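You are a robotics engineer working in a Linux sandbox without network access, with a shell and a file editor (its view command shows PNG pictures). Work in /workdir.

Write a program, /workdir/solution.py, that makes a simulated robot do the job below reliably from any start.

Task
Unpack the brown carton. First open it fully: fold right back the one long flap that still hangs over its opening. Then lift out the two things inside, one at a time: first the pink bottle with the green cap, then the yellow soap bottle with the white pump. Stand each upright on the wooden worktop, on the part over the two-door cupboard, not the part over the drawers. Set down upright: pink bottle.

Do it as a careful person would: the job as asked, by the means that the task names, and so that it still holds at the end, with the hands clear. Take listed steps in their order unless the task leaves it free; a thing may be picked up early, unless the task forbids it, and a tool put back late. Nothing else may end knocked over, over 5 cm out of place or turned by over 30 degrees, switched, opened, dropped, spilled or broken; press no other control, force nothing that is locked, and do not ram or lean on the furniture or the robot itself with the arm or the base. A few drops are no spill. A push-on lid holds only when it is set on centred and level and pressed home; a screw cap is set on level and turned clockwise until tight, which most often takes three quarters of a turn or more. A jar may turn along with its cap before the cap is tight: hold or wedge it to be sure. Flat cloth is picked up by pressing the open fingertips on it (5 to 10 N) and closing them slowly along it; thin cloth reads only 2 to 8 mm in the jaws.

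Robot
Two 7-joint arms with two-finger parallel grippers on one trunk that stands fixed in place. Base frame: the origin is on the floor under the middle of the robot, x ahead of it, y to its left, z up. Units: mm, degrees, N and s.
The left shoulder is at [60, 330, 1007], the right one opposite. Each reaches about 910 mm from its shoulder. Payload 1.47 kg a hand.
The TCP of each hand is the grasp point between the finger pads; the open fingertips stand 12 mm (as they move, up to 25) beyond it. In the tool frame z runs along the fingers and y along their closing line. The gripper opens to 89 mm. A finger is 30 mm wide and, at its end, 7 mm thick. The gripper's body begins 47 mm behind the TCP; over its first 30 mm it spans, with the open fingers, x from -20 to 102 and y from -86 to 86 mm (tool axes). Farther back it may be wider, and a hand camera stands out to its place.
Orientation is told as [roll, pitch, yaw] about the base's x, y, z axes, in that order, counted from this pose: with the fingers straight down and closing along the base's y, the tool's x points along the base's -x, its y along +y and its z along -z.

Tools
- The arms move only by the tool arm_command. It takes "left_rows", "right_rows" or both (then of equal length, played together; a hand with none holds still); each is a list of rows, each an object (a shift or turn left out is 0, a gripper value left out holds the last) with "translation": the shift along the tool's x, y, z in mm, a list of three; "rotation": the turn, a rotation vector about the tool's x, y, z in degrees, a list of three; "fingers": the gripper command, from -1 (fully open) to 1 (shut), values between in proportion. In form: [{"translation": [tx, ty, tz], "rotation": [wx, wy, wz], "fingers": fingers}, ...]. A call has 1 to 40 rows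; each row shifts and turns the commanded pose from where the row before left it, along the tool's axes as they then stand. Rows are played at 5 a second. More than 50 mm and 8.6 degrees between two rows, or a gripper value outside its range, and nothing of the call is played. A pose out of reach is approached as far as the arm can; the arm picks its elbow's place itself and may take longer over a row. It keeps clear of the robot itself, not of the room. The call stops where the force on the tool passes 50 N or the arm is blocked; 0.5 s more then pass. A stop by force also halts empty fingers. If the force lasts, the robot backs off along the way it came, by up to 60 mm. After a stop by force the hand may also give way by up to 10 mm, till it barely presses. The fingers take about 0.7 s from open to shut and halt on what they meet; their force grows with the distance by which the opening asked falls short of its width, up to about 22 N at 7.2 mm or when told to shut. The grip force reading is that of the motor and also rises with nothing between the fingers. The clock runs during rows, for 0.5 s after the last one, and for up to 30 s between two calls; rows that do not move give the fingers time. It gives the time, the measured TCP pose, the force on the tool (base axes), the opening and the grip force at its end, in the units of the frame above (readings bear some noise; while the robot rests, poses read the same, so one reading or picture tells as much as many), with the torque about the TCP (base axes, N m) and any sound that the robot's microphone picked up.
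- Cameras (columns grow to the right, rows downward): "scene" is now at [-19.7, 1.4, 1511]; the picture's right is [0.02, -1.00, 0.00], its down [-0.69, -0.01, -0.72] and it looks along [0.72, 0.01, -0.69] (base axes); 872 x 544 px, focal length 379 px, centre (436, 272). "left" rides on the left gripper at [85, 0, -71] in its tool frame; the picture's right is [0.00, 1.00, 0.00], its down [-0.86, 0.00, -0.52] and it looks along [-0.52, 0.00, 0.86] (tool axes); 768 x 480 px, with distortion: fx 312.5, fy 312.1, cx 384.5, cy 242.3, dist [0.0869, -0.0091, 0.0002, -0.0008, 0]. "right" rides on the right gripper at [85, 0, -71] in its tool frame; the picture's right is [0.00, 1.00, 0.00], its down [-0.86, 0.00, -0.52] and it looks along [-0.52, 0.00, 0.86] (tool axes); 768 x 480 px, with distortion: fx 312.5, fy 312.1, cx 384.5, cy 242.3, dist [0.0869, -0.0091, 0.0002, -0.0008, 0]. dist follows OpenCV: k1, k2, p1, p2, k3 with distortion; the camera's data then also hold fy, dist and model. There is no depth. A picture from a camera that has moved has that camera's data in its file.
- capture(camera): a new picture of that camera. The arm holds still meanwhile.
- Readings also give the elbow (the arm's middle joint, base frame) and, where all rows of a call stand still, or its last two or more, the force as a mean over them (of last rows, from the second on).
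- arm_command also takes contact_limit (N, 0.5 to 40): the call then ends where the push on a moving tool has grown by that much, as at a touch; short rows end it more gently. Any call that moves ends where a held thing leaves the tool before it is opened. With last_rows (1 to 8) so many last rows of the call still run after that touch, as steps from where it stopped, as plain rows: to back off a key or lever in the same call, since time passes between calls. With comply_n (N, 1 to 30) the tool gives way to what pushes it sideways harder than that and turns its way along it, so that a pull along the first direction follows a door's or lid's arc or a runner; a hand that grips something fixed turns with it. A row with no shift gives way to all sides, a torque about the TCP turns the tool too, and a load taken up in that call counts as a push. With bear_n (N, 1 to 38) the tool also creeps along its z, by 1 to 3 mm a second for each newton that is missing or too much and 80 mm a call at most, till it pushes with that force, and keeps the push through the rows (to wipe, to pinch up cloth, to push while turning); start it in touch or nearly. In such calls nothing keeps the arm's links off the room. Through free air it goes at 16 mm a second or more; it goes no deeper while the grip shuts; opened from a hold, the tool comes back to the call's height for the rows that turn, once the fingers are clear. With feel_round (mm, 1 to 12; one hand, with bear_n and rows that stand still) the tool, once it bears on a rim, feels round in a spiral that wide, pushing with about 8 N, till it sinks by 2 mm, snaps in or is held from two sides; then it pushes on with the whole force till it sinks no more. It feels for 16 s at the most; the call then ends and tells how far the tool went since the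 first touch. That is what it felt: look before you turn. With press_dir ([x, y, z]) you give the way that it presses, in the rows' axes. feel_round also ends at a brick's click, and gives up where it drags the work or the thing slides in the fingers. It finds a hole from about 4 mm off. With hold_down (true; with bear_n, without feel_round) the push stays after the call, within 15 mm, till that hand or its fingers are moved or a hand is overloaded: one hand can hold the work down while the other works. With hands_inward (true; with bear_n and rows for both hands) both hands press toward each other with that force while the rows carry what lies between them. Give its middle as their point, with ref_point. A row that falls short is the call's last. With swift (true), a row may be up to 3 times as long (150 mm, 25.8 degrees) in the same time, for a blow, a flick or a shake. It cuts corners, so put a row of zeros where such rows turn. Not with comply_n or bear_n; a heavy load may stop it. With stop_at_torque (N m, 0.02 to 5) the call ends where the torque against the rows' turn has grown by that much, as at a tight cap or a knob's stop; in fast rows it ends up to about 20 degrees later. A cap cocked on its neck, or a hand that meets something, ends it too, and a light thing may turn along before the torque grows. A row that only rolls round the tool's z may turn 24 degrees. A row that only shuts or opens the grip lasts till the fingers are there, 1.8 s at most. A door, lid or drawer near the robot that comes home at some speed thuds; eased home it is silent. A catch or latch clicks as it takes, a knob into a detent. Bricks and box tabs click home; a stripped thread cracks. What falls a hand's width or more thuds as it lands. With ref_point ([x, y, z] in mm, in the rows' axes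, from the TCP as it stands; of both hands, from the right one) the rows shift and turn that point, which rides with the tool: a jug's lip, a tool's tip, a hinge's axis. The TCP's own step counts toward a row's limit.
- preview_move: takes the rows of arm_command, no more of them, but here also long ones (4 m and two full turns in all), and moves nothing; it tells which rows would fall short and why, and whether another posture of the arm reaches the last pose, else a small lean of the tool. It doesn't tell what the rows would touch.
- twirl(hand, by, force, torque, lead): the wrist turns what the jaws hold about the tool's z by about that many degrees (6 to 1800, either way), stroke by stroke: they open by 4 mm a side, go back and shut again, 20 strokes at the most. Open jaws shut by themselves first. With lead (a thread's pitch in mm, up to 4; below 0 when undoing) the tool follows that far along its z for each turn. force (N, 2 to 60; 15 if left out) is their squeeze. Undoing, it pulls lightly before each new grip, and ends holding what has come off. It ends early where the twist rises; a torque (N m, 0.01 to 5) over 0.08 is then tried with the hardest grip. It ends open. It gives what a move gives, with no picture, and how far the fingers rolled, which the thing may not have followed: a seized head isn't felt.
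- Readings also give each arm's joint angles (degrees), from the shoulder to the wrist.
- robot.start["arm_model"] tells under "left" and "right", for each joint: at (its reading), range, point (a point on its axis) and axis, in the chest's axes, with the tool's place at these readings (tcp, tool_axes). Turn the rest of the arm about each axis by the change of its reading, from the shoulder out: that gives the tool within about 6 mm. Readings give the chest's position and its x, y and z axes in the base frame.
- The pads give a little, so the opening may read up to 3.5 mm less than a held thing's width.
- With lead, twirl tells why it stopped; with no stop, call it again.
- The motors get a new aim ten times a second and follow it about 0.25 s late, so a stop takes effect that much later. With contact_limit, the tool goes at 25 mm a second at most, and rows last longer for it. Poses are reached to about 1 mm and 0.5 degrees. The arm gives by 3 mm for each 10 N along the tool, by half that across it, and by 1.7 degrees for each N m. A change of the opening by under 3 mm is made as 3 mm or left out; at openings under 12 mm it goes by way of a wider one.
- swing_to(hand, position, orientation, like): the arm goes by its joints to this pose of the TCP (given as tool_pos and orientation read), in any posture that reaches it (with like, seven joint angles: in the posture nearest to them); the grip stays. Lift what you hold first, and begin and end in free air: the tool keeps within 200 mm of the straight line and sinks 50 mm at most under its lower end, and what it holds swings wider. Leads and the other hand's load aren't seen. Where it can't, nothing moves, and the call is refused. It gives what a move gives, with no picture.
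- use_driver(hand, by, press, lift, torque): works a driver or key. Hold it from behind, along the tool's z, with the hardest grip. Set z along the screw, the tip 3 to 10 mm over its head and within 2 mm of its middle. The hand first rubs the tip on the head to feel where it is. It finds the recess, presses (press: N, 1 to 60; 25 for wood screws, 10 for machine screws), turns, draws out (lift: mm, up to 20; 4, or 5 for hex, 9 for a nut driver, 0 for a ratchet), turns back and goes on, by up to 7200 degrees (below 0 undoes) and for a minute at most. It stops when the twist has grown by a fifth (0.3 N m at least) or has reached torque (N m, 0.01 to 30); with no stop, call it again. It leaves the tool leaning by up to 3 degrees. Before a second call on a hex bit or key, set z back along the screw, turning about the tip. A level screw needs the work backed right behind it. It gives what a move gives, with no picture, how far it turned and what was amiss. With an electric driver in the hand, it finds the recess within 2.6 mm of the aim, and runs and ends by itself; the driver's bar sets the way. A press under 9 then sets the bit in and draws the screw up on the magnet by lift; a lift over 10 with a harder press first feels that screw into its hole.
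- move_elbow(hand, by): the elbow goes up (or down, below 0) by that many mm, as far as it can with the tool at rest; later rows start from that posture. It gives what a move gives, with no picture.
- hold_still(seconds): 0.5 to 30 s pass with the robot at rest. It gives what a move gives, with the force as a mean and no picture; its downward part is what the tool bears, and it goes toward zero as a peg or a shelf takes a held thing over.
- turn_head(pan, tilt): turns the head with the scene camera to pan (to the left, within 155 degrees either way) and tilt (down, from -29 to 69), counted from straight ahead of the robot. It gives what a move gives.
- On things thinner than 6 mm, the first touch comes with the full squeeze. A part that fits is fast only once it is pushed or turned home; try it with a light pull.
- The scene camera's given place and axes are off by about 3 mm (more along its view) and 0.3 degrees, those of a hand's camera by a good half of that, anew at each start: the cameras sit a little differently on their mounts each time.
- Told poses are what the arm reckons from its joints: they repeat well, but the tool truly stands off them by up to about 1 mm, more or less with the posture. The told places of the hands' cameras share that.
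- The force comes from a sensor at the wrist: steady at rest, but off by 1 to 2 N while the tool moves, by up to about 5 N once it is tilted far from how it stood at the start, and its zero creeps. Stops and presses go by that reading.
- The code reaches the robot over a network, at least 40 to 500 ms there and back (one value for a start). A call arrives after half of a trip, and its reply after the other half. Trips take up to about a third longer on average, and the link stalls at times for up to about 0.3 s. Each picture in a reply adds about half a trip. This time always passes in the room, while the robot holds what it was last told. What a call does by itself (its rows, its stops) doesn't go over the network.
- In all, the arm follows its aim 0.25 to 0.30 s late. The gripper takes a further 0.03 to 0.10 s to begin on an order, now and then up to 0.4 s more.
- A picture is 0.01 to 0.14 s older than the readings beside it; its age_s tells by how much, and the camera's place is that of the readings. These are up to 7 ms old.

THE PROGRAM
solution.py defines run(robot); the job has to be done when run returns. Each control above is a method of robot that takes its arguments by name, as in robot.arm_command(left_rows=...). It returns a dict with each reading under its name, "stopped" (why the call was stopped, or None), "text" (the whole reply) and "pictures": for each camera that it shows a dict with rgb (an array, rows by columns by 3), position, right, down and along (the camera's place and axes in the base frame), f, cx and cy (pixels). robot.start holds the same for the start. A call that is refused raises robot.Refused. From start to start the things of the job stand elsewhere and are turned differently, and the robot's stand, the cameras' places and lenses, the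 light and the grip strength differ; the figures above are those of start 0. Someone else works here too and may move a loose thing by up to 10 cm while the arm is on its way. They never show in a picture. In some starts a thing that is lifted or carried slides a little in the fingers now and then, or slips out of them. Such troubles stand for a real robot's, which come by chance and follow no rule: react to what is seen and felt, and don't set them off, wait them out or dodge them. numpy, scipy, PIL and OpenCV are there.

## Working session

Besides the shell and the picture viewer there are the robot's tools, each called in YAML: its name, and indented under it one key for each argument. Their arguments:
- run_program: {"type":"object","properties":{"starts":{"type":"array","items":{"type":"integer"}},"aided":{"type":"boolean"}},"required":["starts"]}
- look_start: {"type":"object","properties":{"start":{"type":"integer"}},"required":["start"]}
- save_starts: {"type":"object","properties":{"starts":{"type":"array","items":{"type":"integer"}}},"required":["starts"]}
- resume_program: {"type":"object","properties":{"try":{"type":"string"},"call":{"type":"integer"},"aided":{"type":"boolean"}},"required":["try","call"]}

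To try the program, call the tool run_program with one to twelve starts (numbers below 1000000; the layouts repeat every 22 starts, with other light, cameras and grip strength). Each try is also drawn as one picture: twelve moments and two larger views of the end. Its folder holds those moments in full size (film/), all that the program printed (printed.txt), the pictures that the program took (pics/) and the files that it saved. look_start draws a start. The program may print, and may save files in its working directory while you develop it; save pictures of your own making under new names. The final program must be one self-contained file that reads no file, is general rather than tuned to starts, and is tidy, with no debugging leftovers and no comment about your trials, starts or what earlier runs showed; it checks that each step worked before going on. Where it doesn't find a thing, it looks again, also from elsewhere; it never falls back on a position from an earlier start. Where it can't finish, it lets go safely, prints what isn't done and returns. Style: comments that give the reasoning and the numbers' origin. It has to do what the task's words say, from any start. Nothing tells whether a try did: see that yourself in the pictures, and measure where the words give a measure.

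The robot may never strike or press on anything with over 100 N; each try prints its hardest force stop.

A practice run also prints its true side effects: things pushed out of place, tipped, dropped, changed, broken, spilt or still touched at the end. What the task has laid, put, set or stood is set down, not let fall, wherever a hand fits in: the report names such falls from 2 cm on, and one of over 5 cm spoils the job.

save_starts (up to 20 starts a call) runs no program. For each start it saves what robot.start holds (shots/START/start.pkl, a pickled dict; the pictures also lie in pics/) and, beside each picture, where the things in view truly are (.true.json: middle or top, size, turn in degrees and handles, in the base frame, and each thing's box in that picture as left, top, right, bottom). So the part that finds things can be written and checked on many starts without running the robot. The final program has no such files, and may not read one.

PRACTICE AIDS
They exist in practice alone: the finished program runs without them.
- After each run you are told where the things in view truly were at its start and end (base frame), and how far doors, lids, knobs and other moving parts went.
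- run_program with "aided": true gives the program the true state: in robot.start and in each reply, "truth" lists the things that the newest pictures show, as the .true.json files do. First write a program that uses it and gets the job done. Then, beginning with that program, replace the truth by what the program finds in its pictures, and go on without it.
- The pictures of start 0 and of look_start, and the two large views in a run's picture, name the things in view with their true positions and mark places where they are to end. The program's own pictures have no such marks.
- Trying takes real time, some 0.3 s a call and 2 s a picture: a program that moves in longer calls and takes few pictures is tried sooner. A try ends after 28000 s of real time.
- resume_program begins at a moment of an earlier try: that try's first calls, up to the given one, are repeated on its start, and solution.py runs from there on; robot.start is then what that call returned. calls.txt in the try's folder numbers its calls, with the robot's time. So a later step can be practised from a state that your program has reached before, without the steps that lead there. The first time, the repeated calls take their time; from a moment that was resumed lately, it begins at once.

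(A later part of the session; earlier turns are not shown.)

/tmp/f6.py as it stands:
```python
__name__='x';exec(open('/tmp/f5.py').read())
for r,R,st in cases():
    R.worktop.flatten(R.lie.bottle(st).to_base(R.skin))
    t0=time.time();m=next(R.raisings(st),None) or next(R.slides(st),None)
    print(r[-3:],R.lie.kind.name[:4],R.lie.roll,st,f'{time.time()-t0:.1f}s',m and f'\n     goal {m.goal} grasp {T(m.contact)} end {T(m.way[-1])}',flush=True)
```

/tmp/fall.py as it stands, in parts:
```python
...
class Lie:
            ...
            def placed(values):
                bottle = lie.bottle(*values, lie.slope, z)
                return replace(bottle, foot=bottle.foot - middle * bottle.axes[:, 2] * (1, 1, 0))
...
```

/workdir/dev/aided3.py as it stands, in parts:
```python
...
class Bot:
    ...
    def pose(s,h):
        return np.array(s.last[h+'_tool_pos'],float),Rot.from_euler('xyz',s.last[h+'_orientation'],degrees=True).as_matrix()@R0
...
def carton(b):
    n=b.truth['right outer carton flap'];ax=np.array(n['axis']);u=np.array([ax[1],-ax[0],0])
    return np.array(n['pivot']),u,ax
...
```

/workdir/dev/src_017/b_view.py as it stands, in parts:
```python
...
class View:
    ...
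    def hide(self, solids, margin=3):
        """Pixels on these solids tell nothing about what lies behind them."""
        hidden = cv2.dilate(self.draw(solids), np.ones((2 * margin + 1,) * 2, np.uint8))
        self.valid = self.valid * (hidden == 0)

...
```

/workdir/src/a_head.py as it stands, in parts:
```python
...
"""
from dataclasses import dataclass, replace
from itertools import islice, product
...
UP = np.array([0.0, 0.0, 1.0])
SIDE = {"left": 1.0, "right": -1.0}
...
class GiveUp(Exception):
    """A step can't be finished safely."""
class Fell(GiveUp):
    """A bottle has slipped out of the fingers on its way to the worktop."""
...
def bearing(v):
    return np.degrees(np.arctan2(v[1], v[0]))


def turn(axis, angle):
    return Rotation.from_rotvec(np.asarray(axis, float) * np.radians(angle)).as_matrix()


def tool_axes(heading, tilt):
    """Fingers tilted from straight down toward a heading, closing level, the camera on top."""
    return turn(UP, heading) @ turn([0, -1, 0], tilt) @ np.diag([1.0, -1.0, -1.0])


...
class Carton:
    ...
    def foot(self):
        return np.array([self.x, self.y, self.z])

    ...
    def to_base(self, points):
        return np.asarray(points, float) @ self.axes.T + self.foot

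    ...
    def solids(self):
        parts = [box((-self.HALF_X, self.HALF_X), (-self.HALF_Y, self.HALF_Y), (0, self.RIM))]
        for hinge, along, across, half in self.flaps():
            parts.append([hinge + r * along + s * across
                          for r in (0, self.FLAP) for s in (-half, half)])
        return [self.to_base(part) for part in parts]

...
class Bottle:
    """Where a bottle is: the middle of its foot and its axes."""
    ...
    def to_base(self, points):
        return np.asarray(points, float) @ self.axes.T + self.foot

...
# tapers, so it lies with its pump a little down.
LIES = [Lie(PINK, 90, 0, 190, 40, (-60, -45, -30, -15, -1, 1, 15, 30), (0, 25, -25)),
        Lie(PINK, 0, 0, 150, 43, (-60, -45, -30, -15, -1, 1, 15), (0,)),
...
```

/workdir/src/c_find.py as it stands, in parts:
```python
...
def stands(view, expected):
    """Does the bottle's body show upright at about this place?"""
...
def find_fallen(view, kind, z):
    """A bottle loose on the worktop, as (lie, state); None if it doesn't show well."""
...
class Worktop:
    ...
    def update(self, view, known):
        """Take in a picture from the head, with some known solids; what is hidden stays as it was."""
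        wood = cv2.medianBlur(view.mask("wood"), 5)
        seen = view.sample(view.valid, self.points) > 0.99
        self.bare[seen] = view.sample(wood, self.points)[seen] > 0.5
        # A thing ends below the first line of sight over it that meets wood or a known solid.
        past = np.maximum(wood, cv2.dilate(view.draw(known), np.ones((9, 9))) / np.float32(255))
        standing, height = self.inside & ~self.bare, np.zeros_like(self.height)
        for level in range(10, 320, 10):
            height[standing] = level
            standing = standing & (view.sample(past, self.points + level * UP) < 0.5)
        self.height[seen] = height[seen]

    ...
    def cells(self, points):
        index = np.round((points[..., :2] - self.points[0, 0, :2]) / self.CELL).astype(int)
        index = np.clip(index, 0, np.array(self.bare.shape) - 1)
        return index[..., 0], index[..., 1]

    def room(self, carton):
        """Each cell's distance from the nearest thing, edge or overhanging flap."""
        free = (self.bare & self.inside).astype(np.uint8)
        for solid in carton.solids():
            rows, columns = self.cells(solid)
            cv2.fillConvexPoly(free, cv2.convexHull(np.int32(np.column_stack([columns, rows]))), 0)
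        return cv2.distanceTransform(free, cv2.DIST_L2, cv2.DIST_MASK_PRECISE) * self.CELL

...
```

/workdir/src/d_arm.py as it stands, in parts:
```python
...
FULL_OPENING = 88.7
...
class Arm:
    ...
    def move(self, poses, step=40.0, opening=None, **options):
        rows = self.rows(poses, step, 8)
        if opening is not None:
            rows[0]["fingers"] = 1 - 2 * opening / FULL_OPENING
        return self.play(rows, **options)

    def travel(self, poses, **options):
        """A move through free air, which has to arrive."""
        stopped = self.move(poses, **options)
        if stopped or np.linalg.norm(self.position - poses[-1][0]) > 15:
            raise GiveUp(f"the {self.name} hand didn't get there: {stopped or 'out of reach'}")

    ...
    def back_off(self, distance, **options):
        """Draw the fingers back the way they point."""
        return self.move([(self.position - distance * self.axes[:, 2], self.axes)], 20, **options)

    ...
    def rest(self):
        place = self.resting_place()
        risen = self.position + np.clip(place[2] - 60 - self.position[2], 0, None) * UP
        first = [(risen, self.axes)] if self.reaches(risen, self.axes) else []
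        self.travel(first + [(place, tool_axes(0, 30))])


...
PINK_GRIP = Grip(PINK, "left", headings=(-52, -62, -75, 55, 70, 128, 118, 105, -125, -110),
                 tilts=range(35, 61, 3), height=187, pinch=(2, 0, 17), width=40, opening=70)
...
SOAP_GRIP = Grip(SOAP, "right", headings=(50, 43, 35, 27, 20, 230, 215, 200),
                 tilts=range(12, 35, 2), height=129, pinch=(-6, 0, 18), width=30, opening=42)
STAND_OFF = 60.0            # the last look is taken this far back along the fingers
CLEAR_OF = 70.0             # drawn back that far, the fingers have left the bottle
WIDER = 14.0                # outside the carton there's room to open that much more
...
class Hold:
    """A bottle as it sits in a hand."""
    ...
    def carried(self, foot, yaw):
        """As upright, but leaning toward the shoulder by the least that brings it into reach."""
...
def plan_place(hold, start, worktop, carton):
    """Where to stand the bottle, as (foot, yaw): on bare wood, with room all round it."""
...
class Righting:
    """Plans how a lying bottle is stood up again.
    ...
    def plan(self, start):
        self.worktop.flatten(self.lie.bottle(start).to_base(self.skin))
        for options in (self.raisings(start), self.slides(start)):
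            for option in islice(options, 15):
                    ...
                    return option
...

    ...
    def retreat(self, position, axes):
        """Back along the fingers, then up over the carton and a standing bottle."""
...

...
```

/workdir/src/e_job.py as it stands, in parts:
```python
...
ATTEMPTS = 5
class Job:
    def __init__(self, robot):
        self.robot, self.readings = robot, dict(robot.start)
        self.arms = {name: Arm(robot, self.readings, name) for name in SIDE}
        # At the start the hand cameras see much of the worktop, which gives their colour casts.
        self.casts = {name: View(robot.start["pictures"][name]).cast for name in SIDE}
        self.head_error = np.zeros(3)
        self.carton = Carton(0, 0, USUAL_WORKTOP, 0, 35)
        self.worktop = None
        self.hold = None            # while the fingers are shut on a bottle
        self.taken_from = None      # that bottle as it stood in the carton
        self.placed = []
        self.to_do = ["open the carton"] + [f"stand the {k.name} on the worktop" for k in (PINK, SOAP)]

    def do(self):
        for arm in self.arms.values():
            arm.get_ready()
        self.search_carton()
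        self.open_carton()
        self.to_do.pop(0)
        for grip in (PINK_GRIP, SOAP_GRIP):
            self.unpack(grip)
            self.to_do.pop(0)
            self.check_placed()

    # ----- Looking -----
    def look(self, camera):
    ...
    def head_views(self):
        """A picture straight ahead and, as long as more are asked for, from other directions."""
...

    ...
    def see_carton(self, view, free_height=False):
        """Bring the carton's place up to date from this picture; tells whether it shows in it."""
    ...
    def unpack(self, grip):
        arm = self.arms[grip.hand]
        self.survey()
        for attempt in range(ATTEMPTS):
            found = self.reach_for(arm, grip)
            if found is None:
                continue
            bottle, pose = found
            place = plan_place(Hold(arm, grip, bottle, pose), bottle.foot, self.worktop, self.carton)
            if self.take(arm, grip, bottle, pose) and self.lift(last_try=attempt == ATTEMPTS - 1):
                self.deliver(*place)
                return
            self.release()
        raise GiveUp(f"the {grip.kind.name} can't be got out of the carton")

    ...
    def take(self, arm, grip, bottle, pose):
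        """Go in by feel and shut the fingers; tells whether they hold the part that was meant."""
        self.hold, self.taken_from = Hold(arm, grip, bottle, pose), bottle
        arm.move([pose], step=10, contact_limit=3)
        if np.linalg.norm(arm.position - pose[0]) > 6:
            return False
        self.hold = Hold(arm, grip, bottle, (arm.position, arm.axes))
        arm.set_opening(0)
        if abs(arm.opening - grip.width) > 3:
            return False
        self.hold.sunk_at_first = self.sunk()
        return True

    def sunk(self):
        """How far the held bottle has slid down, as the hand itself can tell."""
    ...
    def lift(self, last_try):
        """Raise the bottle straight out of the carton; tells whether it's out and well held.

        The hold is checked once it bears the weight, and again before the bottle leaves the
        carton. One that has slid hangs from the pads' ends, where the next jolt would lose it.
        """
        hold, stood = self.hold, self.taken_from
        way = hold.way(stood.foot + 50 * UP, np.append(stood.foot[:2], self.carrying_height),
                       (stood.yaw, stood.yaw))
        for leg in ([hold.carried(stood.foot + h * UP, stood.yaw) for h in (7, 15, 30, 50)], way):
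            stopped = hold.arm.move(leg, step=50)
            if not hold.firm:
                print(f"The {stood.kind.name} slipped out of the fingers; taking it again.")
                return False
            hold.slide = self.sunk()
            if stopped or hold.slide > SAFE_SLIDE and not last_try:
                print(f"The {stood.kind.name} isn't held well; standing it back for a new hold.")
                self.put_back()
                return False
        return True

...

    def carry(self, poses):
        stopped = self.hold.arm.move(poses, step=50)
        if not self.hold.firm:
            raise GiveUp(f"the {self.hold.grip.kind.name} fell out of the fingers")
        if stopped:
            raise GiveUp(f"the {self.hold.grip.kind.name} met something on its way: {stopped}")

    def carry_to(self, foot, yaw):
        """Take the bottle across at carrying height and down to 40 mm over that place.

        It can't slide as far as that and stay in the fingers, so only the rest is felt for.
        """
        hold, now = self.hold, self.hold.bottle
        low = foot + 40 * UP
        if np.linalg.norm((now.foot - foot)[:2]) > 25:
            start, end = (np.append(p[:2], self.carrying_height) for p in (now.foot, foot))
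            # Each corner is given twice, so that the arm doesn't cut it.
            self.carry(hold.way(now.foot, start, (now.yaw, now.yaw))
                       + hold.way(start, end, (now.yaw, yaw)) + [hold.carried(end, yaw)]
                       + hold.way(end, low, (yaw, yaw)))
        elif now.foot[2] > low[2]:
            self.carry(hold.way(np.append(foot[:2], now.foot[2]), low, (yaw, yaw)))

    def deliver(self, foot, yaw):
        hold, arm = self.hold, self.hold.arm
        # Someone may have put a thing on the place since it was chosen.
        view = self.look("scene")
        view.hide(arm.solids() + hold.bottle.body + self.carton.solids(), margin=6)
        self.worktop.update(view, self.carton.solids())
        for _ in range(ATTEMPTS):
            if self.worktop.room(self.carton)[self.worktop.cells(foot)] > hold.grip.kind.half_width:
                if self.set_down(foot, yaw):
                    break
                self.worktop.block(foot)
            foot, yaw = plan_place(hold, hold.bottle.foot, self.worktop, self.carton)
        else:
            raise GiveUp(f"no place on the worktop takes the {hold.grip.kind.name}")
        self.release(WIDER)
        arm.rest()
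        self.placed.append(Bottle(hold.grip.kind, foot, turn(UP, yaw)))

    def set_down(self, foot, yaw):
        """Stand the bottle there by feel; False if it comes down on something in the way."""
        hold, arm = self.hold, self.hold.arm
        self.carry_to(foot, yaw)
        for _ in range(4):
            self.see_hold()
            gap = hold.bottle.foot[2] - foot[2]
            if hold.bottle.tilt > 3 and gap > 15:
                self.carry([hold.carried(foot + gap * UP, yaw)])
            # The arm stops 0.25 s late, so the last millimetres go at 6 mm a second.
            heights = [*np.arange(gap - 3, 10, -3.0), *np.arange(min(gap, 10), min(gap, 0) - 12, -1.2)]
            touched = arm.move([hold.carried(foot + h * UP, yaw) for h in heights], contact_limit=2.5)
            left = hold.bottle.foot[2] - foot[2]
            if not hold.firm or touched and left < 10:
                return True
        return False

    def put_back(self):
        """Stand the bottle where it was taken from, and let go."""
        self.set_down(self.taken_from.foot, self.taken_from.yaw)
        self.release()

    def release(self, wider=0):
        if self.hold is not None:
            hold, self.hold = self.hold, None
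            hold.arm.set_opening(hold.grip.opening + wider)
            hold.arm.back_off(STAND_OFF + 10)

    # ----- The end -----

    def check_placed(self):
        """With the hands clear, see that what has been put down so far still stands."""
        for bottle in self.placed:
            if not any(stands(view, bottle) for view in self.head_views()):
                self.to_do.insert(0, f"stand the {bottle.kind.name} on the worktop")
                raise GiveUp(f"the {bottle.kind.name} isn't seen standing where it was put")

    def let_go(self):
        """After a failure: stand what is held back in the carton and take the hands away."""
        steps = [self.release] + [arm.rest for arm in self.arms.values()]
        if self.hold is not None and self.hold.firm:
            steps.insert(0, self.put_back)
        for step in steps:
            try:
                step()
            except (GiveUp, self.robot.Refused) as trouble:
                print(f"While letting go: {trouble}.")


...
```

```bash
cd /workdir && python - <<'E'
p='/workdir/src/c_find.py';s=open(p).read()
s=s.replace('''        standing, height = self.inside & ~self.bare, np.zeros_like(self.height)
''','''        # The edges are known to about 15 mm, and what shows beyond them doesn't stand there.
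        standing, height = (self.setback > 15) & ~self.bare, np.zeros_like(self.height)
''')
open(p,'w').write(s)
p='/workdir/src/a_head.py';s=open(p).read()
s=s.replace("(0, 25, -25)","(0, 18, -18)")
open(p,'w').write(s)

p='/workdir/src/e_job.py';s=open(p).read()
s=s.replace('''        self.placed = []
''','''        self.placed = {}            # by name, the bottles that stand on the worktop
''')
s=s.replace('''            self.unpack(grip)
            self.to_do.pop(0)
            self.check_placed()
''','''            self.unpack(grip)
            self.to_do.pop(0)
            self.check_placed()
''')
old=s[s.index("            place = plan_place(Hold("):s.index('''        raise GiveUp(f"the {grip.kind.name} can't be got out''')]
s=s.replace(old,'''            foot, yaw = plan_place(Hold(arm, grip, bottle, pose), bottle.foot, self.worktop, self.carton)
            if not (self.take(arm, grip, bottle, pose) and self.lift(attempt == ATTEMPTS - 1)):
                self.release()
                continue
            try:
                return self.deliver(foot, yaw)
            except Fell as trouble:
                print(f"Looking for it, as {trouble}.")
                self.release(WIDER)
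                # If it isn't on the worktop, it may have dropped back into the carton.
                if self.stand_up(grip, foot):
                    return
''')
s=s.replace('''        self.hold, self.taken_from = Hold(arm, grip, bottle, pose), bottle
        arm.move([pose], step=10, contact_limit=3)''','''        self.hold, self.taken_from = Hold(arm, grip, bottle, pose), bottle
        arm.move([pose], step=10, contact_limit=3)''')
s=s.replace('''        if abs(arm.opening - grip.width) > 3:
            return False
        self.hold.sunk_at_first = self.sunk()
        return True
''','''        return abs(arm.opening - grip.width) <= 3
''')
s=s.replace('''        hold, stood = self.hold, self.taken_from
''','''        hold, stood = self.hold, self.taken_from
        hold.sunk_at_first = self.sunk()
''')
s=s.replace('''            raise GiveUp(f"the {self.hold.grip.kind.name} fell out of the fingers")''','''            raise Fell(f"the {self.hold.grip.kind.name} slipped out of the fingers")''')
s=s.replace('''        self.placed.append(Bottle(hold.grip.kind, foot, turn(UP, yaw)))''','''        self.placed[hold.grip.kind.name] = Bottle(hold.grip.kind, foot, turn(UP, yaw))''')
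old=s[s.index("            # The arm stops 0.25 s late, so"):s.index("    def put_back(self)")]
s=s.replace(old,'''            if self.feel_down(lambda height: hold.carried(foot + height * UP, yaw), gap):
                if hold.bottle.foot[2] - foot[2] < 10:
                    return True
        return False

    def feel_down(self, pose_at, gap):
        """Lower the held bottle through a gap and up to 12 mm more; tells whether it touched."""
        # The arm stops 0.25 s late, so the last millimetres go at 6 mm a second.
        heights = [*np.arange(gap - 3, 10, -3.0), *np.arange(min(gap, 10), min(gap, 0) - 12, -1.2)]
        touched = self.hold.arm.move([pose_at(height) for height in heights], contact_limit=2.5)
        self.check_hold()
        return bool(touched)

''')
old=s[s.index("    def carry(self, poses):"):s.index("    def carry_to(self")]
s=s.replace(old,'''    def check_hold(self):
        if not self.hold.firm:
            raise Fell(f"the {self.hold.grip.kind.name} slipped out of the fingers")

    def carry(self, poses):
        stopped = self.hold.arm.move(poses, step=50)
        self.check_hold()
        if stopped:
            raise GiveUp(f"the {self.hold.grip.kind.name} met something on its way: {stopped}")

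''')
s=s.replace('''        self.set_down(self.taken_from.foot, self.taken_from.yaw)
        self.release()
''','''        with suppress(Fell):        # it's then looked for like any other time
            self.set_down(self.taken_from.foot, self.taken_from.yaw)
        self.release()
''')
s=s.replace("hold.arm.back_off(STAND_OFF + 10)","hold.arm.back_off(CLEAR_OF)")
old=s[s.index("    # ----- The end -----"):s.index("    def let_go(self)")]
s=s.replace(old,'''    # ----- A fallen bottle -----

    def stand_up(self, grip, near):
        """Get a bottle that fell near there to stand; False if it isn't on the worktop."""
        arm, kind = self.arms[grip.hand], grip.kind
        for attempt in range(ATTEMPTS + 1):
            arm.rest()
            from_head = next(self.head_views())
            self.see_carton(from_head)
            found = self.search_worktop(arm, kind, near)
            if found is None:
                return False
            lie, state = found
            bottle = lie.bottle(state)
            if lie.slope == 90:
                arm.rest()
                if self.worktop.setback[self.worktop.cells(bottle.foot)] < kind.half_width:
                    raise GiveUp(f"the {kind.name} has landed beside the cupboard's worktop")
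                self.placed[kind.name] = bottle
                return True
            if attempt < ATTEMPTS:
                from_head.hide(bottle.body + bottle.top, margin=5)
                self.worktop.update(from_head, self.carton.solids() + bottle.body + bottle.top)
                righting = Righting(arm, grip, lie, self.worktop, self.carton)
                handling = righting.plan(state)
                if handling.goal[4] == 90:
                    self.raise_bottle(righting, bottle, handling)
                else:
                    self.slide_bottle(arm, handling)
                near = lie.bottle(handling.goal).to_base(kind.height / 2 * UP)
        raise GiveUp(f"the {kind.name} won't be stood up")

    def search_worktop(self, arm, kind, near):
        """Look down there, then on all sides of it; gives (lie, state) or None."""
        for shift in ((0, 0), (0, 130), (-130, 0), (0, -130), (130, 60)):
            target = near[:2] + shift * np.array([1, SIDE[arm.name]])
            # Only a bottle near the picture's middle is measured well enough to be taken.
            for _ in range(2):
                axes = tool_axes(bearing(target - arm.shoulder[:2]), 45)
                arm.move([(np.append(target - 70 * axes[:2, 2], self.carton.z + 310), axes)],
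                         opening=FULL_OPENING)
                view = self.look(arm.name)
                view.hide(self.carton.solids())
                found = find_fallen(view, kind, self.carton.z)
                if found is None:
                    break
                middle = found[0].bottle(found[1]).to_base(0.4 * kind.height * UP)
                if not self.worktop.bears(middle):
                    break
                if np.linalg.norm(middle[:2] - target) < 140:
                    return found
                target = middle[:2]
        return None

    def slide_bottle(self, arm, handling):
        """Press the shut fingertips on the lying bottle and draw it along the worktop."""
        position, axes = handling.contact
        arm.travel([handling.approach, (position - 20 * axes[:, 2] + 8 * UP, axes)], opening=0)
        if arm.move([(position + 8 * UP, axes), (position - 12 * UP, axes)], step=3, contact_limit=3):
            # With 8 N the pads hold on the bottle better than the bottle does on the wood.
            shift = handling.way[-1][0] - position
            arm.move([(arm.position + shift, axes)], step=8, bear_n=8, press_dir=(-UP @ axes).tolist())
        arm.move([(arm.position + 20 * UP, axes)] + handling.retreat[1:])

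    def raise_bottle(self, righting, bottle, handling):
        """Pinch the lying bottle, swing it up on its foot and stand it down."""
        arm, way = righting.arm, handling.way
        position, axes = handling.contact
        arm.travel([handling.approach, (position - 40 * axes[:, 2], axes)],
                   opening=righting.grip.opening)
        if self.take(arm, righting.grip, bottle, handling.contact):
            # The bottle's weight and its rubbing on the wood come to less than 6 N.
            stopped = arm.move(way, step=20, contact_limit=10)
            if stopped and self.hold.firm:
                reached = np.argmin([np.linalg.norm(pose[0] - arm.position) for pose in way])
                arm.move(way[:reached][::-1] + [handling.contact], step=20, contact_limit=10)
            elif not stopped:
                position, axes = way[-1]
                with suppress(Fell):
                    self.feel_down(lambda height: (position + (height - Righting.HOVER) * UP, axes),
                                   Righting.HOVER)
        self.release()
        arm.move([(np.append(arm.position[:2], handling.retreat[-1][0][2]), arm.axes)])

    # ----- The end -----

    def check_placed(self):
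        """With the hands clear, see that what has been put down so far still stands."""
        for grip in (PINK_GRIP, SOAP_GRIP):
            bottle = self.placed.get(grip.kind.name)
            if bottle and not stands(next(self.head_views()), bottle):
                self.to_do.insert(0, f"stand the {grip.kind.name} on the worktop")
                if not self.stand_up(grip, bottle.foot):
                    raise GiveUp(f"the {grip.kind.name} isn't seen where it was put")
                self.to_do.pop(0)

''')
open(p,'w').write(s)
p='/workdir/src/a_head.py';s=open(p).read()
s=s.replace("from dataclasses import","from contextlib import suppress\nfrom dataclasses import")
open(p,'w').write(s)
p='/workdir/src/c_find.py';s=open(p).read()
s=s.replace('''    def room(self, carton):''','''    def bears(self, point):
        """Could a thing lie there? The worktop goes on over the drawers, but is mapped no farther."""
        return self.setback[self.cells(point)] > 0

    def room(self, carton):''')
open(p,'w').write(s)
E
rm /tmp/cases.pkl; python /tmp/f6.py | grep -A1 -E 'soap|135|140'; grep -n "def set_down" -A16 src/e_job.py
```

```text
135 pink 0 [815.2 205.9 870.6 368.6   0. ] 0.1s None
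135 soap -90 [ 692.7 -305.1  870.6   28.8   -5. ] 0.2s None
136 pink 90 [665.8 228.7 868.4 183.    0. ] 0.4s 
--
138 soap -90 [ 580.4 -288.1  872.6   39.3   -5. ] 0.2s None
139 soap -90 [ 629.9 -138.9  865.5  166.1   -5. ] 0.9s 
     goal [ 625.6 -168.6  865.5  166.1   -5. ] grasp [ 567.1 -127.2  949. ] head 22 tilt 45 cam [0.7 0.3 0.7] end [ 562.8 -156.9  949. ] head 22 tilt 45 cam [0.7 0.3 0.7]
140 pink 90 [886.7 236.3 870.3  56.4   0. ] 0.3s 
     goal [706.8 243.3 870.3  56.4   0. ] grasp [920.  296.3 941.9] head -2 tilt 45 cam [ 0.7 -0.   0.7] end [740.2 303.4 941.9] head -2 tilt 45 cam [ 0.7 -0.   0.7]
--
141 soap -90 [ 609.5 -168.9  867.2  169.3   -5. ] 0.1s 
     goal [ 574.  -155.   867.2  124.3   90. ] grasp [ 475.8 -147.7  901.5] head 30 tilt 27 cam [ 0.9 -0.3  0.3] end [ 577.9 -167.9 1019.9] head 107 tilt 75 cam [ 0.  -0.3 -1. ]
323:    def set_down(self, foot, yaw):
324-        """Stand the bottle there by feel; False if it comes down on something in the way."""
325-        hold, arm = self.hold, self.hold.arm
326-        self.carry_to(foot, yaw)
327-        for _ in range(4):
328-            self.see_hold()
329-            gap = hold.bottle.foot[2] - foot[2]
330-            if hold.bottle.tilt > 3 and gap > 15:
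331-                self.carry([hold.carried(foot + gap * UP, yaw)])
332-            if self.feel_down(lambda height: hold.carried(foot + height * UP, yaw), gap):
333-                if hold.bottle.foot[2] - foot[2] < 10:
334-                    return True
335-        return False
336-
337-    def feel_down(self, pose_at, gap):
338-        """Lower the held bottle through a gap and up to 12 mm more; tells whether it touched."""
339-        # The arm stops 0.25 s late, so the last millimetres go at 6 mm a second.
```

```bash
cd /workdir; ls; ls src dev; cat dev/build.sh; wc -l src/*
```

```text
dev
pics
runs
shots
solution.py
src
start0
viz
dev:
aided1.py
aided2.py
aided3.py
brief.sh
build.sh
cam.py
clear.py
dropdata.py
dropdata2.py
exp1.py
exp2.py
kin.py
lib0.py
logwrap.py
mont.py
pr.sh
replay1.py
replay2.py
sh.py
solution_009.py
solution_017.py
src_017
summ.py
t0.py

src:
a_head.py
b_view.py
c_find.py
d_arm.py
e_job.py
#!/bin/bash
cd /workdir; python - "$@" <<'P'
import glob,sys
parts=[open(f).read().strip('\n') for f in sorted(glob.glob('src/[a-e]_*.py'))]
s='\n\n\n'.join(parts)+'\n'
for f in sys.argv[1:]: s+=open(f'dev/{f}.py').read()
open('solution.py','w').write(s);compile(s,'solution.py','exec');print(len(s.split('\n')),'lines')
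P
  275 src/a_head.py
  162 src/b_view.py
  285 src/c_find.py
  361 src/d_arm.py
  472 src/e_job.py
 1555 total
```

```bash
cd /workdir; cat src/a_head.py; cat src/b_*.py
```

```text
"""Open the carton, lift out its two bottles and stand them on the worktop over the cupboard.

The head camera gives the overview (carton, worktop, free places), the hand cameras the last
millimetres. Things are found by fitting the outline of a simple solid model to a colour mask.
Lengths are in mm and angles in degrees, in the base frame unless a comment says otherwise.
"""
from contextlib import suppress
from dataclasses import dataclass, replace
from itertools import islice, product

import cv2
import numpy as np
from scipy.optimize import minimize
from scipy.spatial.transform import Rotation

UP = np.array([0.0, 0.0, 1.0])
SIDE = {"left": 1.0, "right": -1.0}
USUAL_WORKTOP = 870.0      # only where the search begins: the carton's foot gives the height


class GiveUp(Exception):
    """A step can't be finished safely."""


class Fell(GiveUp):
    """A bottle has slipped out of the fingers on its way to the worktop."""


# ---------------------------------------------------------------------------------------------
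# Geometry
# ---------------------------------------------------------------------------------------------

def unit(v):
    return v / max(np.linalg.norm(v), 1e-9)


def wrap(angle):
    return (angle + 180.0) % 360.0 - 180.0


def bearing(v):
    return np.degrees(np.arctan2(v[1], v[0]))


def turn(axis, angle):
    return Rotation.from_rotvec(np.asarray(axis, float) * np.radians(angle)).as_matrix()


def tool_axes(heading, tilt):
    """Fingers tilted from straight down toward a heading, closing level, the camera on top."""
    return turn(UP, heading) @ turn([0, -1, 0], tilt) @ np.diag([1.0, -1.0, -1.0])


def box(xs, ys, zs):
    return np.array([[x, y, z] for x in xs for y in ys for z in zs], float)


def ring(half_x, half_y, z):
    a = np.linspace(0, 2 * np.pi, 24, endpoint=False)
    return np.column_stack([half_x * np.cos(a), half_y * np.sin(a), np.full(a.size, float(z))])


def drum(*sections):
    """A convex solid through level ellipses, each (half x, half y, height)."""
    return np.vstack([ring(*section) for section in sections])


def box_distance(points, middle, half, axes=np.eye(3)):
    d = np.abs((points - middle) @ axes) - half
    return np.linalg.norm(np.maximum(d, 0), axis=1) + np.minimum(d.max(axis=1), 0)


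# ---------------------------------------------------------------------------------------------
# Models of the hand, the carton and the bottles: lists of convex solids, given by their corners
# ---------------------------------------------------------------------------------------------

def finger_solids(opening):
    """Both fingers with their links, in the tool frame, as measured from the side.

    The links swing outward and the tips draw back as the jaws open.
    """
    stations = [0, 32, 48, 89]
    tip = np.interp(opening, stations, [24, 25, 24, 12])
    knuckle = np.interp(opening, stations, [50, 64.5, 71, 86])
    knuckle_z = np.interp(opening, stations, [-38, -42, -47, -66])
    h = opening / 2
    pad = [(h, tip), (h + 7, tip), (h + 12.5, tip - 10), (h + 12.5, tip - 40), (h, tip - 40)]
    link = [(h, tip - 40), (h + 12.5, tip - 40), (knuckle, knuckle_z), (48, knuckle_z - 25),
            (h / 2 + 3, -47)]
    return [np.array([[x, side * y, z] for y, z in profile for x in (-half, half)])
            for side in (-1, 1) for profile, half in ((pad, 15), (link, 11))]


def hand_points(opening):
    """Points 4 mm apart on the edges and diagonals of the whole hand, for clearance checks."""
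    body = np.vstack([box((-22, 22), (-46, 46), [-47]), box((-38, 38), (-48, 48), [-180])])
    camera = box((72, 105), (-20, 20), (-100, -64))
    housing = box((-62, -30), (-20, 20), (-120, -82))
    points = []
    for solid in finger_solids(opening) + [body, camera, housing]:
        for i, a in enumerate(solid):
            for b in solid[:i]:
                points.append(np.linspace(a, b, int(np.linalg.norm(a - b) / 4) + 2))
    return np.unique(np.round(np.vstack(points) / 2) * 2, axis=0)


@dataclass
class Carton:
    """The carton's pose. Its own x runs across it toward the hanging flap, its y along it."""
    x: float
    y: float
    z: float                # of its foot, so also of the worktop
    yaw: float
    flap: float             # the hanging flap: 0 is shut, OPEN is folded right back

    HALF_X, HALF_Y, RIM = 76.5, 114.0, 182.0     # outer size 153 x 228 x 182
    FLAP, OPEN = 76.0, 170.0                     # a flap is half the carton's width long
    FLOOR = 5.0                                  # the bottom flaps, on which the bottles stand
    TOP = 198.0                                  # the tips of the open flaps

    @property
    def foot(self):
        return np.array([self.x, self.y, self.z])

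    @property
    def axes(self):
        return turn(UP, self.yaw)

    def to_base(self, points):
        return np.asarray(points, float) @ self.axes.T + self.foot

    def to_own(self, points):
        return (points - self.foot) @ self.axes

    def flaps(self):
        """Each flap as (middle of its hinge, its direction, the hinge's direction, half width)."""
        found = []
        for out, reach, half, z, angle in (
                ((1, 0, 0), self.HALF_X, self.HALF_Y, self.RIM + 2, self.flap),
                ((-1, 0, 0), self.HALF_X, self.HALF_Y, self.RIM + 2, self.OPEN),
                ((0, 1, 0), self.HALF_Y, self.HALF_X - 2, self.RIM - 2, self.OPEN),
                ((0, -1, 0), self.HALF_Y, self.HALF_X - 2, self.RIM - 2, self.OPEN)):
            out, a = np.array(out, float), np.radians(angle)
            found.append((out * reach + z * UP, np.sin(a) * UP - np.cos(a) * out,
                          np.array([-out[1], out[0], 0.0]), half))
        return found

    def solids(self):
        parts = [box((-self.HALF_X, self.HALF_X), (-self.HALF_Y, self.HALF_Y), (0, self.RIM))]
        for hinge, along, across, half in self.flaps():
            parts.append([hinge + r * along + s * across
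                          for r in (0, self.FLAP) for s in (-half, half)])
        return [self.to_base(part) for part in parts]

    def distance(self, points):
        """Distance of points from the walls and flaps, all of 3 mm board."""
        own = self.to_own(points)
        folded = np.column_stack([np.abs(own[:, :2]), own[:, 2]])
        mid = self.RIM / 2
        found = [box_distance(folded, [self.HALF_X - 1.5, 0, mid], [1.5, self.HALF_Y, mid + 1]),
                 box_distance(folded, [0, self.HALF_Y - 1.5, mid], [self.HALF_X, 1.5, mid])]
        for hinge, along, across, half in self.flaps():
            axes = np.column_stack([along, across, np.cross(along, across)])
            found.append(box_distance(own, hinge + along * self.FLAP / 2,
                                      [self.FLAP / 2, half, 1.5], axes))
        return np.min(found, axis=0)

    def contains(self, point):
        x, y, _ = self.to_own(point)
        return abs(x) < self.HALF_X and abs(y) < self.HALF_Y


@dataclass
class Kind:
    """A bottle in its own frame: origin under its middle, x along the wide side of its body."""
    name: str
    height: float
    top_colour: str
    top: list               # solids of the cap or pump
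    body_colour: str
    body: list
    half_length: float      # of its foot
    half_width: float


def _nozzle():
    """The pump's spout: 8 mm thick, 45 long, drooping at its end, 215 degrees from the x axis."""
    ball = drum((2.5, 2.5, -3), (3.8, 3.8, 0), (2.5, 2.5, 3))
    root, bend, end = NOZZLE
    return [np.vstack([ball + root, ball + bend]), np.vstack([ball + bend, ball + end])]


NOZZLE = np.array([[0, 0, 163], [34, 0, 163], [41.5, 0, 157]]) @ turn(UP, 215).T

PINK = Kind(
    name="pink bottle", height=205.0, half_length=38.0, half_width=22.0,
    top_colour="green",
    top=[drum((20, 20, 176), (20, 20, 205)), box((-6, 6), (-24.5, -19), (194, 199))],
    body_colour="pink",
    body=[drum((36, 20, 0), (38, 22, 6), (38, 22, 130), (30, 21, 155), (19, 19, 176))])

SOAP = Kind(
    name="soap bottle", height=168.0, half_length=46.0, half_width=31.0,
    top_colour="white",
    top=[drum((15, 15, 119), (15, 15, 136)), drum((5, 5, 136), (5, 5, 158)),
         drum((12, 12, 158), (12, 12, 166), (10, 10, 168))] + _nozzle(),
    body_colour="yellow",
    body=[drum((42, 27, 2), (44, 29, 10), (43, 28, 60), (36, 25, 92))])


@dataclass
class Bottle:
    """Where a bottle is: the middle of its foot and its axes."""
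    kind: Kind
    foot: np.ndarray
    axes: np.ndarray

    def to_base(self, points):
        return np.asarray(points, float) @ self.axes.T + self.foot

    @property
    def top(self):
        return [self.to_base(solid) for solid in self.kind.top]

    @property
    def body(self):
        return [self.to_base(solid) for solid in self.kind.body]

    @property
    def yaw(self):
        return bearing(self.axes[:, 0])

    @property
    def tilt(self):
        return np.degrees(np.arccos(np.clip(self.axes[2, 2], -1, 1)))


def slid(bottle, slide, swing, height, closing):
    """A bottle, pinched at that height, after it has slid down and swung about the closing line.

    Between two flat pads it can do little else.
    """
    pinch, swung = bottle.to_base(height * UP), turn(closing, swing)
    return Bottle(bottle.kind, pinch + swung @ (bottle.to_base(-slide * UP) - pinch),
                  swung @ bottle.axes)




@dataclass
class Lie:
    """A way in which a fallen bottle comes to rest, and how it's then pinched from above."""
    kind: Kind
    roll: float             # about its own axis: at 0 it rests on its narrow edge
    slope: float            # of that axis: 90 if it has landed on its foot
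    height: float = 0.0     # of the pinched point, along the axis
    width: float = 0.0      # of the part that is pinched
    leans: tuple = ()       # of the fingers: over its top (below 0) or over its body
    cants: tuple = ()       # of the fingers, to its sides

    def bottle(self, state):
        """A state is x and y of the foot, z of the lowest point, the axis' heading and slope."""
        x, y, z, heading, slope = state
        axes = turn(UP, heading) @ turn([0, 1, 0], 90 - slope) @ turn(UP, self.roll)
        return Bottle(self.kind, np.array([x, y, z - (self.kind.body[0] @ axes[2]).min()]), axes)


# The leans end where the hand would meet the worktop, the bottle's shoulder or the spout. On its
# edge the pink bottle has its tab to one side, so it's taken under the cap. The soap bottle
# tapers, so it lies with its pump a little down.
LIES = [Lie(PINK, 90, 0, 190, 40, (-60, -45, -30, -15, -1, 1, 15, 30), (0, 18, -18)),
        Lie(PINK, 0, 0, 150, 43, (-60, -45, -30, -15, -1, 1, 15), (0,)),
        Lie(SOAP, -90, -5, 131, 30, (-20, -1, 1, 20), (0, 18, -18)),
        Lie(PINK, 0, 90),
        Lie(SOAP, 0, 90)]
# ---------------------------------------------------------------------------------------------
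# Pictures
# ---------------------------------------------------------------------------------------------

# Log colour ratios don't change with brightness, and a colour cast only shifts them. With the
# cast taken out, "warm" (red over blue) is about 0 on white, 0.27 on the wood and 0.65 on the
# board; "green" (green over the mean of the two others) is near 0 on all three.
WOOD_WARM, WOOD_GREEN = 0.27, 0.04


def ramp(value, low, high):
    """A soft threshold: 0 at low, 1 at high; either may be the greater."""
    return np.clip((value - low) / (high - low), 0, 1)


class View:
    """One picture, without lens distortion, with its camera and its colour measures."""

    def __init__(self, picture, cast=None):
        rgb = np.asarray(picture["rgb"])
        self.origin = np.array(picture["position"], float)
        self.axes = np.column_stack([picture[k] for k in ("right", "down", "along")]).astype(float)
        self.focal = np.array([picture["f"], picture.get("fy", picture["f"])], float)
        self.centre = np.array([picture["cx"], picture["cy"]], float)
        self.valid = np.ones(rgb.shape[:2], np.float32)
        if picture.get("dist") is not None:
            k = np.array([[self.focal[0], 0, self.centre[0]], [0, self.focal[1], self.centre[1]],
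                          [0, 0, 1]])
            dist = np.array(picture["dist"], float)
            rgb = cv2.undistort(rgb, k, dist)
            self.valid = cv2.erode(cv2.undistort(self.valid, k, dist), np.ones((5, 5)))
        # The blur and the 3 grey levels added keep grain in dark parts from counting as colour.
        log = np.log(cv2.GaussianBlur(rgb.astype(np.float32), (0, 0), 0.8) + 3)
        self.light = log.mean(axis=2)
        self.warm = log[..., 0] - log[..., 2]
        self.green = log[..., 1] - (log[..., 0] + log[..., 2]) / 2
        self.cast = self._cast() if cast is None else cast
        self.warm -= self.cast[0]
        self.green -= self.cast[1]

    def _cast(self):
        """The camera's colour cast, from the commonest colour at worktop height: the wood."""
        points = grid(np.arange(520, 1000, 5.0), np.arange(-400, 700, 5.0), USUAL_WORKTOP)
        seen = self.sample(self.valid, points) > 0.99
        warm, green = self.sample(self.warm, points)[seen], self.sample(self.green, points)[seen]
        levels = np.arange(0.0, 0.5, 0.01)
        level = levels[np.argmax([np.sum(np.abs(warm - x) < 0.05) for x in levels])]
        wood = np.abs(warm - level) < 0.08
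        if wood.sum() < 200:
            return 0.0, 0.0
        return float(np.median(warm[wood])) - WOOD_WARM, float(np.median(green[wood])) - WOOD_GREEN

    def project(self, points):
        p = (np.asarray(points, float) - self.origin) @ self.axes
        pixels = p[..., :2] / np.maximum(p[..., 2:], 5.0) * self.focal + self.centre
        return np.clip(pixels, -5000, 5000)

    def on_level(self, pixel, z):
        """The point at height z that is seen at this pixel."""
        ray = self.axes @ np.append((np.asarray(pixel) - self.centre) / self.focal, 1.0)
        return self.origin + ray * (z - self.origin[2]) / min(ray[2], -1e-3)

    def sample(self, layer, points):
        """A layer of the picture at a two-dimensional array of points; 0 outside the picture."""
        pixels = self.project(points).astype(np.float32)
        return cv2.remap(layer, pixels[..., 0], pixels[..., 1], cv2.INTER_LINEAR)

    def draw(self, solids, window=None, behind=()):
        """How far the solids show in each pixel (0 to 255), standing behind some others."""
        left, top, right, bottom = window or (0, 0, *self.valid.shape[::-1])
        canvas = np.zeros((bottom - top, right - left), np.uint8)
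        for group, value in ((solids, 255), (behind, 0)):
            for solid in group:
                corners = np.round((self.project(solid) - (left, top)) * 16).astype(np.int32)
                cv2.fillConvexPoly(canvas, cv2.convexHull(corners), value, cv2.LINE_AA, 4)
        return canvas

    def window(self, solids, margin):
        pixels = self.project(np.vstack(solids))
        size = np.array(self.valid.shape[::-1])
        low = np.clip(pixels.min(axis=0) - margin, 0, size - 2).astype(int)
        high = np.clip(pixels.max(axis=0) + margin, low + 2, size).astype(int)
        return (*low.tolist(), *high.tolist())

    def hide(self, solids, margin=3):
        """Pixels on these solids tell nothing about what lies behind them."""
        hidden = cv2.dilate(self.draw(solids), np.ones((2 * margin + 1,) * 2, np.uint8))
        self.valid = self.valid * (hidden == 0)

    def mask(self, colour):
        """How surely each pixel has that colour, from 0 to 1."""
        warm, green = self.warm, self.green
        if colour == "board":
            return ramp(warm, 0.40, 0.54) * ramp(green, 0.32, 0.22)
        if colour == "wood":
            return (ramp(np.abs(warm - WOOD_WARM - 0.03), 0.19, 0.13)
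                    * ramp(np.abs(green - WOOD_GREEN), 0.12, 0.07))
        if colour == "green":
            return ramp(green - 0.5 * np.maximum(warm, 0), 0.18, 0.38)
        if colour == "pink":
            return ramp(green, -0.07, -0.17) * ramp(warm, 0.65, 0.5) * ramp(warm, -0.15, 0.0)
        if colour == "yellow":
            return ramp(warm, 0.7, 1.0) * ramp(green, 0.22, 0.36)
        # White: colourless and, unlike the black fingers, not far darker than the board.
        board = self.light[(self.mask("board") > 0.5) & (self.valid > 0)]
        level = np.percentile(board, 80) if board.size else np.median(self.light)
        return (ramp(warm, 0.30, 0.10) * ramp(np.abs(green), 0.2, 0.12)
                * ramp(self.light, level - 0.8, level - 0.3))

    def blobs(self, mask, least=30):
        """(area, middle pixel) of the patches in a mask, the largest first."""
        binary = (mask * self.valid > 0.5).astype(np.uint8)
        binary = cv2.morphologyEx(binary, cv2.MORPH_OPEN, np.ones((3, 3), np.uint8))
        _, _, stats, middles = cv2.connectedComponentsWithStats(binary)
        found = [(s[cv2.CC_STAT_AREA], m) for s, m in zip(stats[1:], middles[1:])]
        return sorted((f for f in found if f[0] >= least), key=lambda f: -f[0])


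def grid(xs, ys, z):
    """Points of a level grid, rows by x and columns by y."""
    x, y = np.meshgrid(xs, ys, indexing="ij")
    return np.dstack([x, y, np.full(x.shape, float(z))])


class Match:
    """Scores solids against a colour mask inside a window of one picture."""

    def __init__(self, view, mask, solids, margin):
        self.view, self.window = view, view.window(solids, margin)
        left, top, right, bottom = self.window
        self.valid = view.valid[top:bottom, left:right]
        # Outlines are drawn most of a pixel too wide, which would push every fit farther away.
        cross = cv2.getStructuringElement(cv2.MORPH_CROSS, (3, 3))
        self.mask = cv2.dilate(mask[top:bottom, left:right], cross) * self.valid
        self.votes = ((2 * self.mask - self.valid) / 255).astype(np.float32).ravel()
        self.area = max(float((view.draw(solids, self.window) / 255 * self.valid).sum()), 50.0)

    def score(self, solids, behind=()):
        """Covered pixels of the colour less those of other colours, as a share of the area."""
        cover = self.view.draw(solids, self.window, behind).ravel().astype(np.float32)
        return float(cover @ self.votes) / self.area

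    def quality(self, solids, behind=()):
        """Overlap over union of model and mask, counted up to 8 pixels round the model."""
        cover = self.view.draw(solids, self.window, behind)
        near = cv2.dilate(cover, np.ones((17, 17), np.uint8)) > 0
        cover = cover / 255 * self.valid
        union = np.maximum(cover, self.mask * near).sum()
        return float(np.minimum(cover, self.mask).sum() / max(union, 50.0))


def climb(score, start, steps, rounds=2):
    """Maximise a score. Restarts with smaller steps keep the simplex from stalling on pixels."""
    best, steps = np.array(start, float), np.array(steps, float)
    simplex = np.vstack([np.zeros(best.size), np.eye(best.size)])
    for _ in range(rounds):
        result = minimize(lambda u: -score(best + u * steps), simplex[0], method="Nelder-Mead",
                          options=dict(initial_simplex=simplex, xatol=0.03, fatol=1.0, maxfev=300))
        best, steps = best + result.x * steps, -steps / 3
    return best
```

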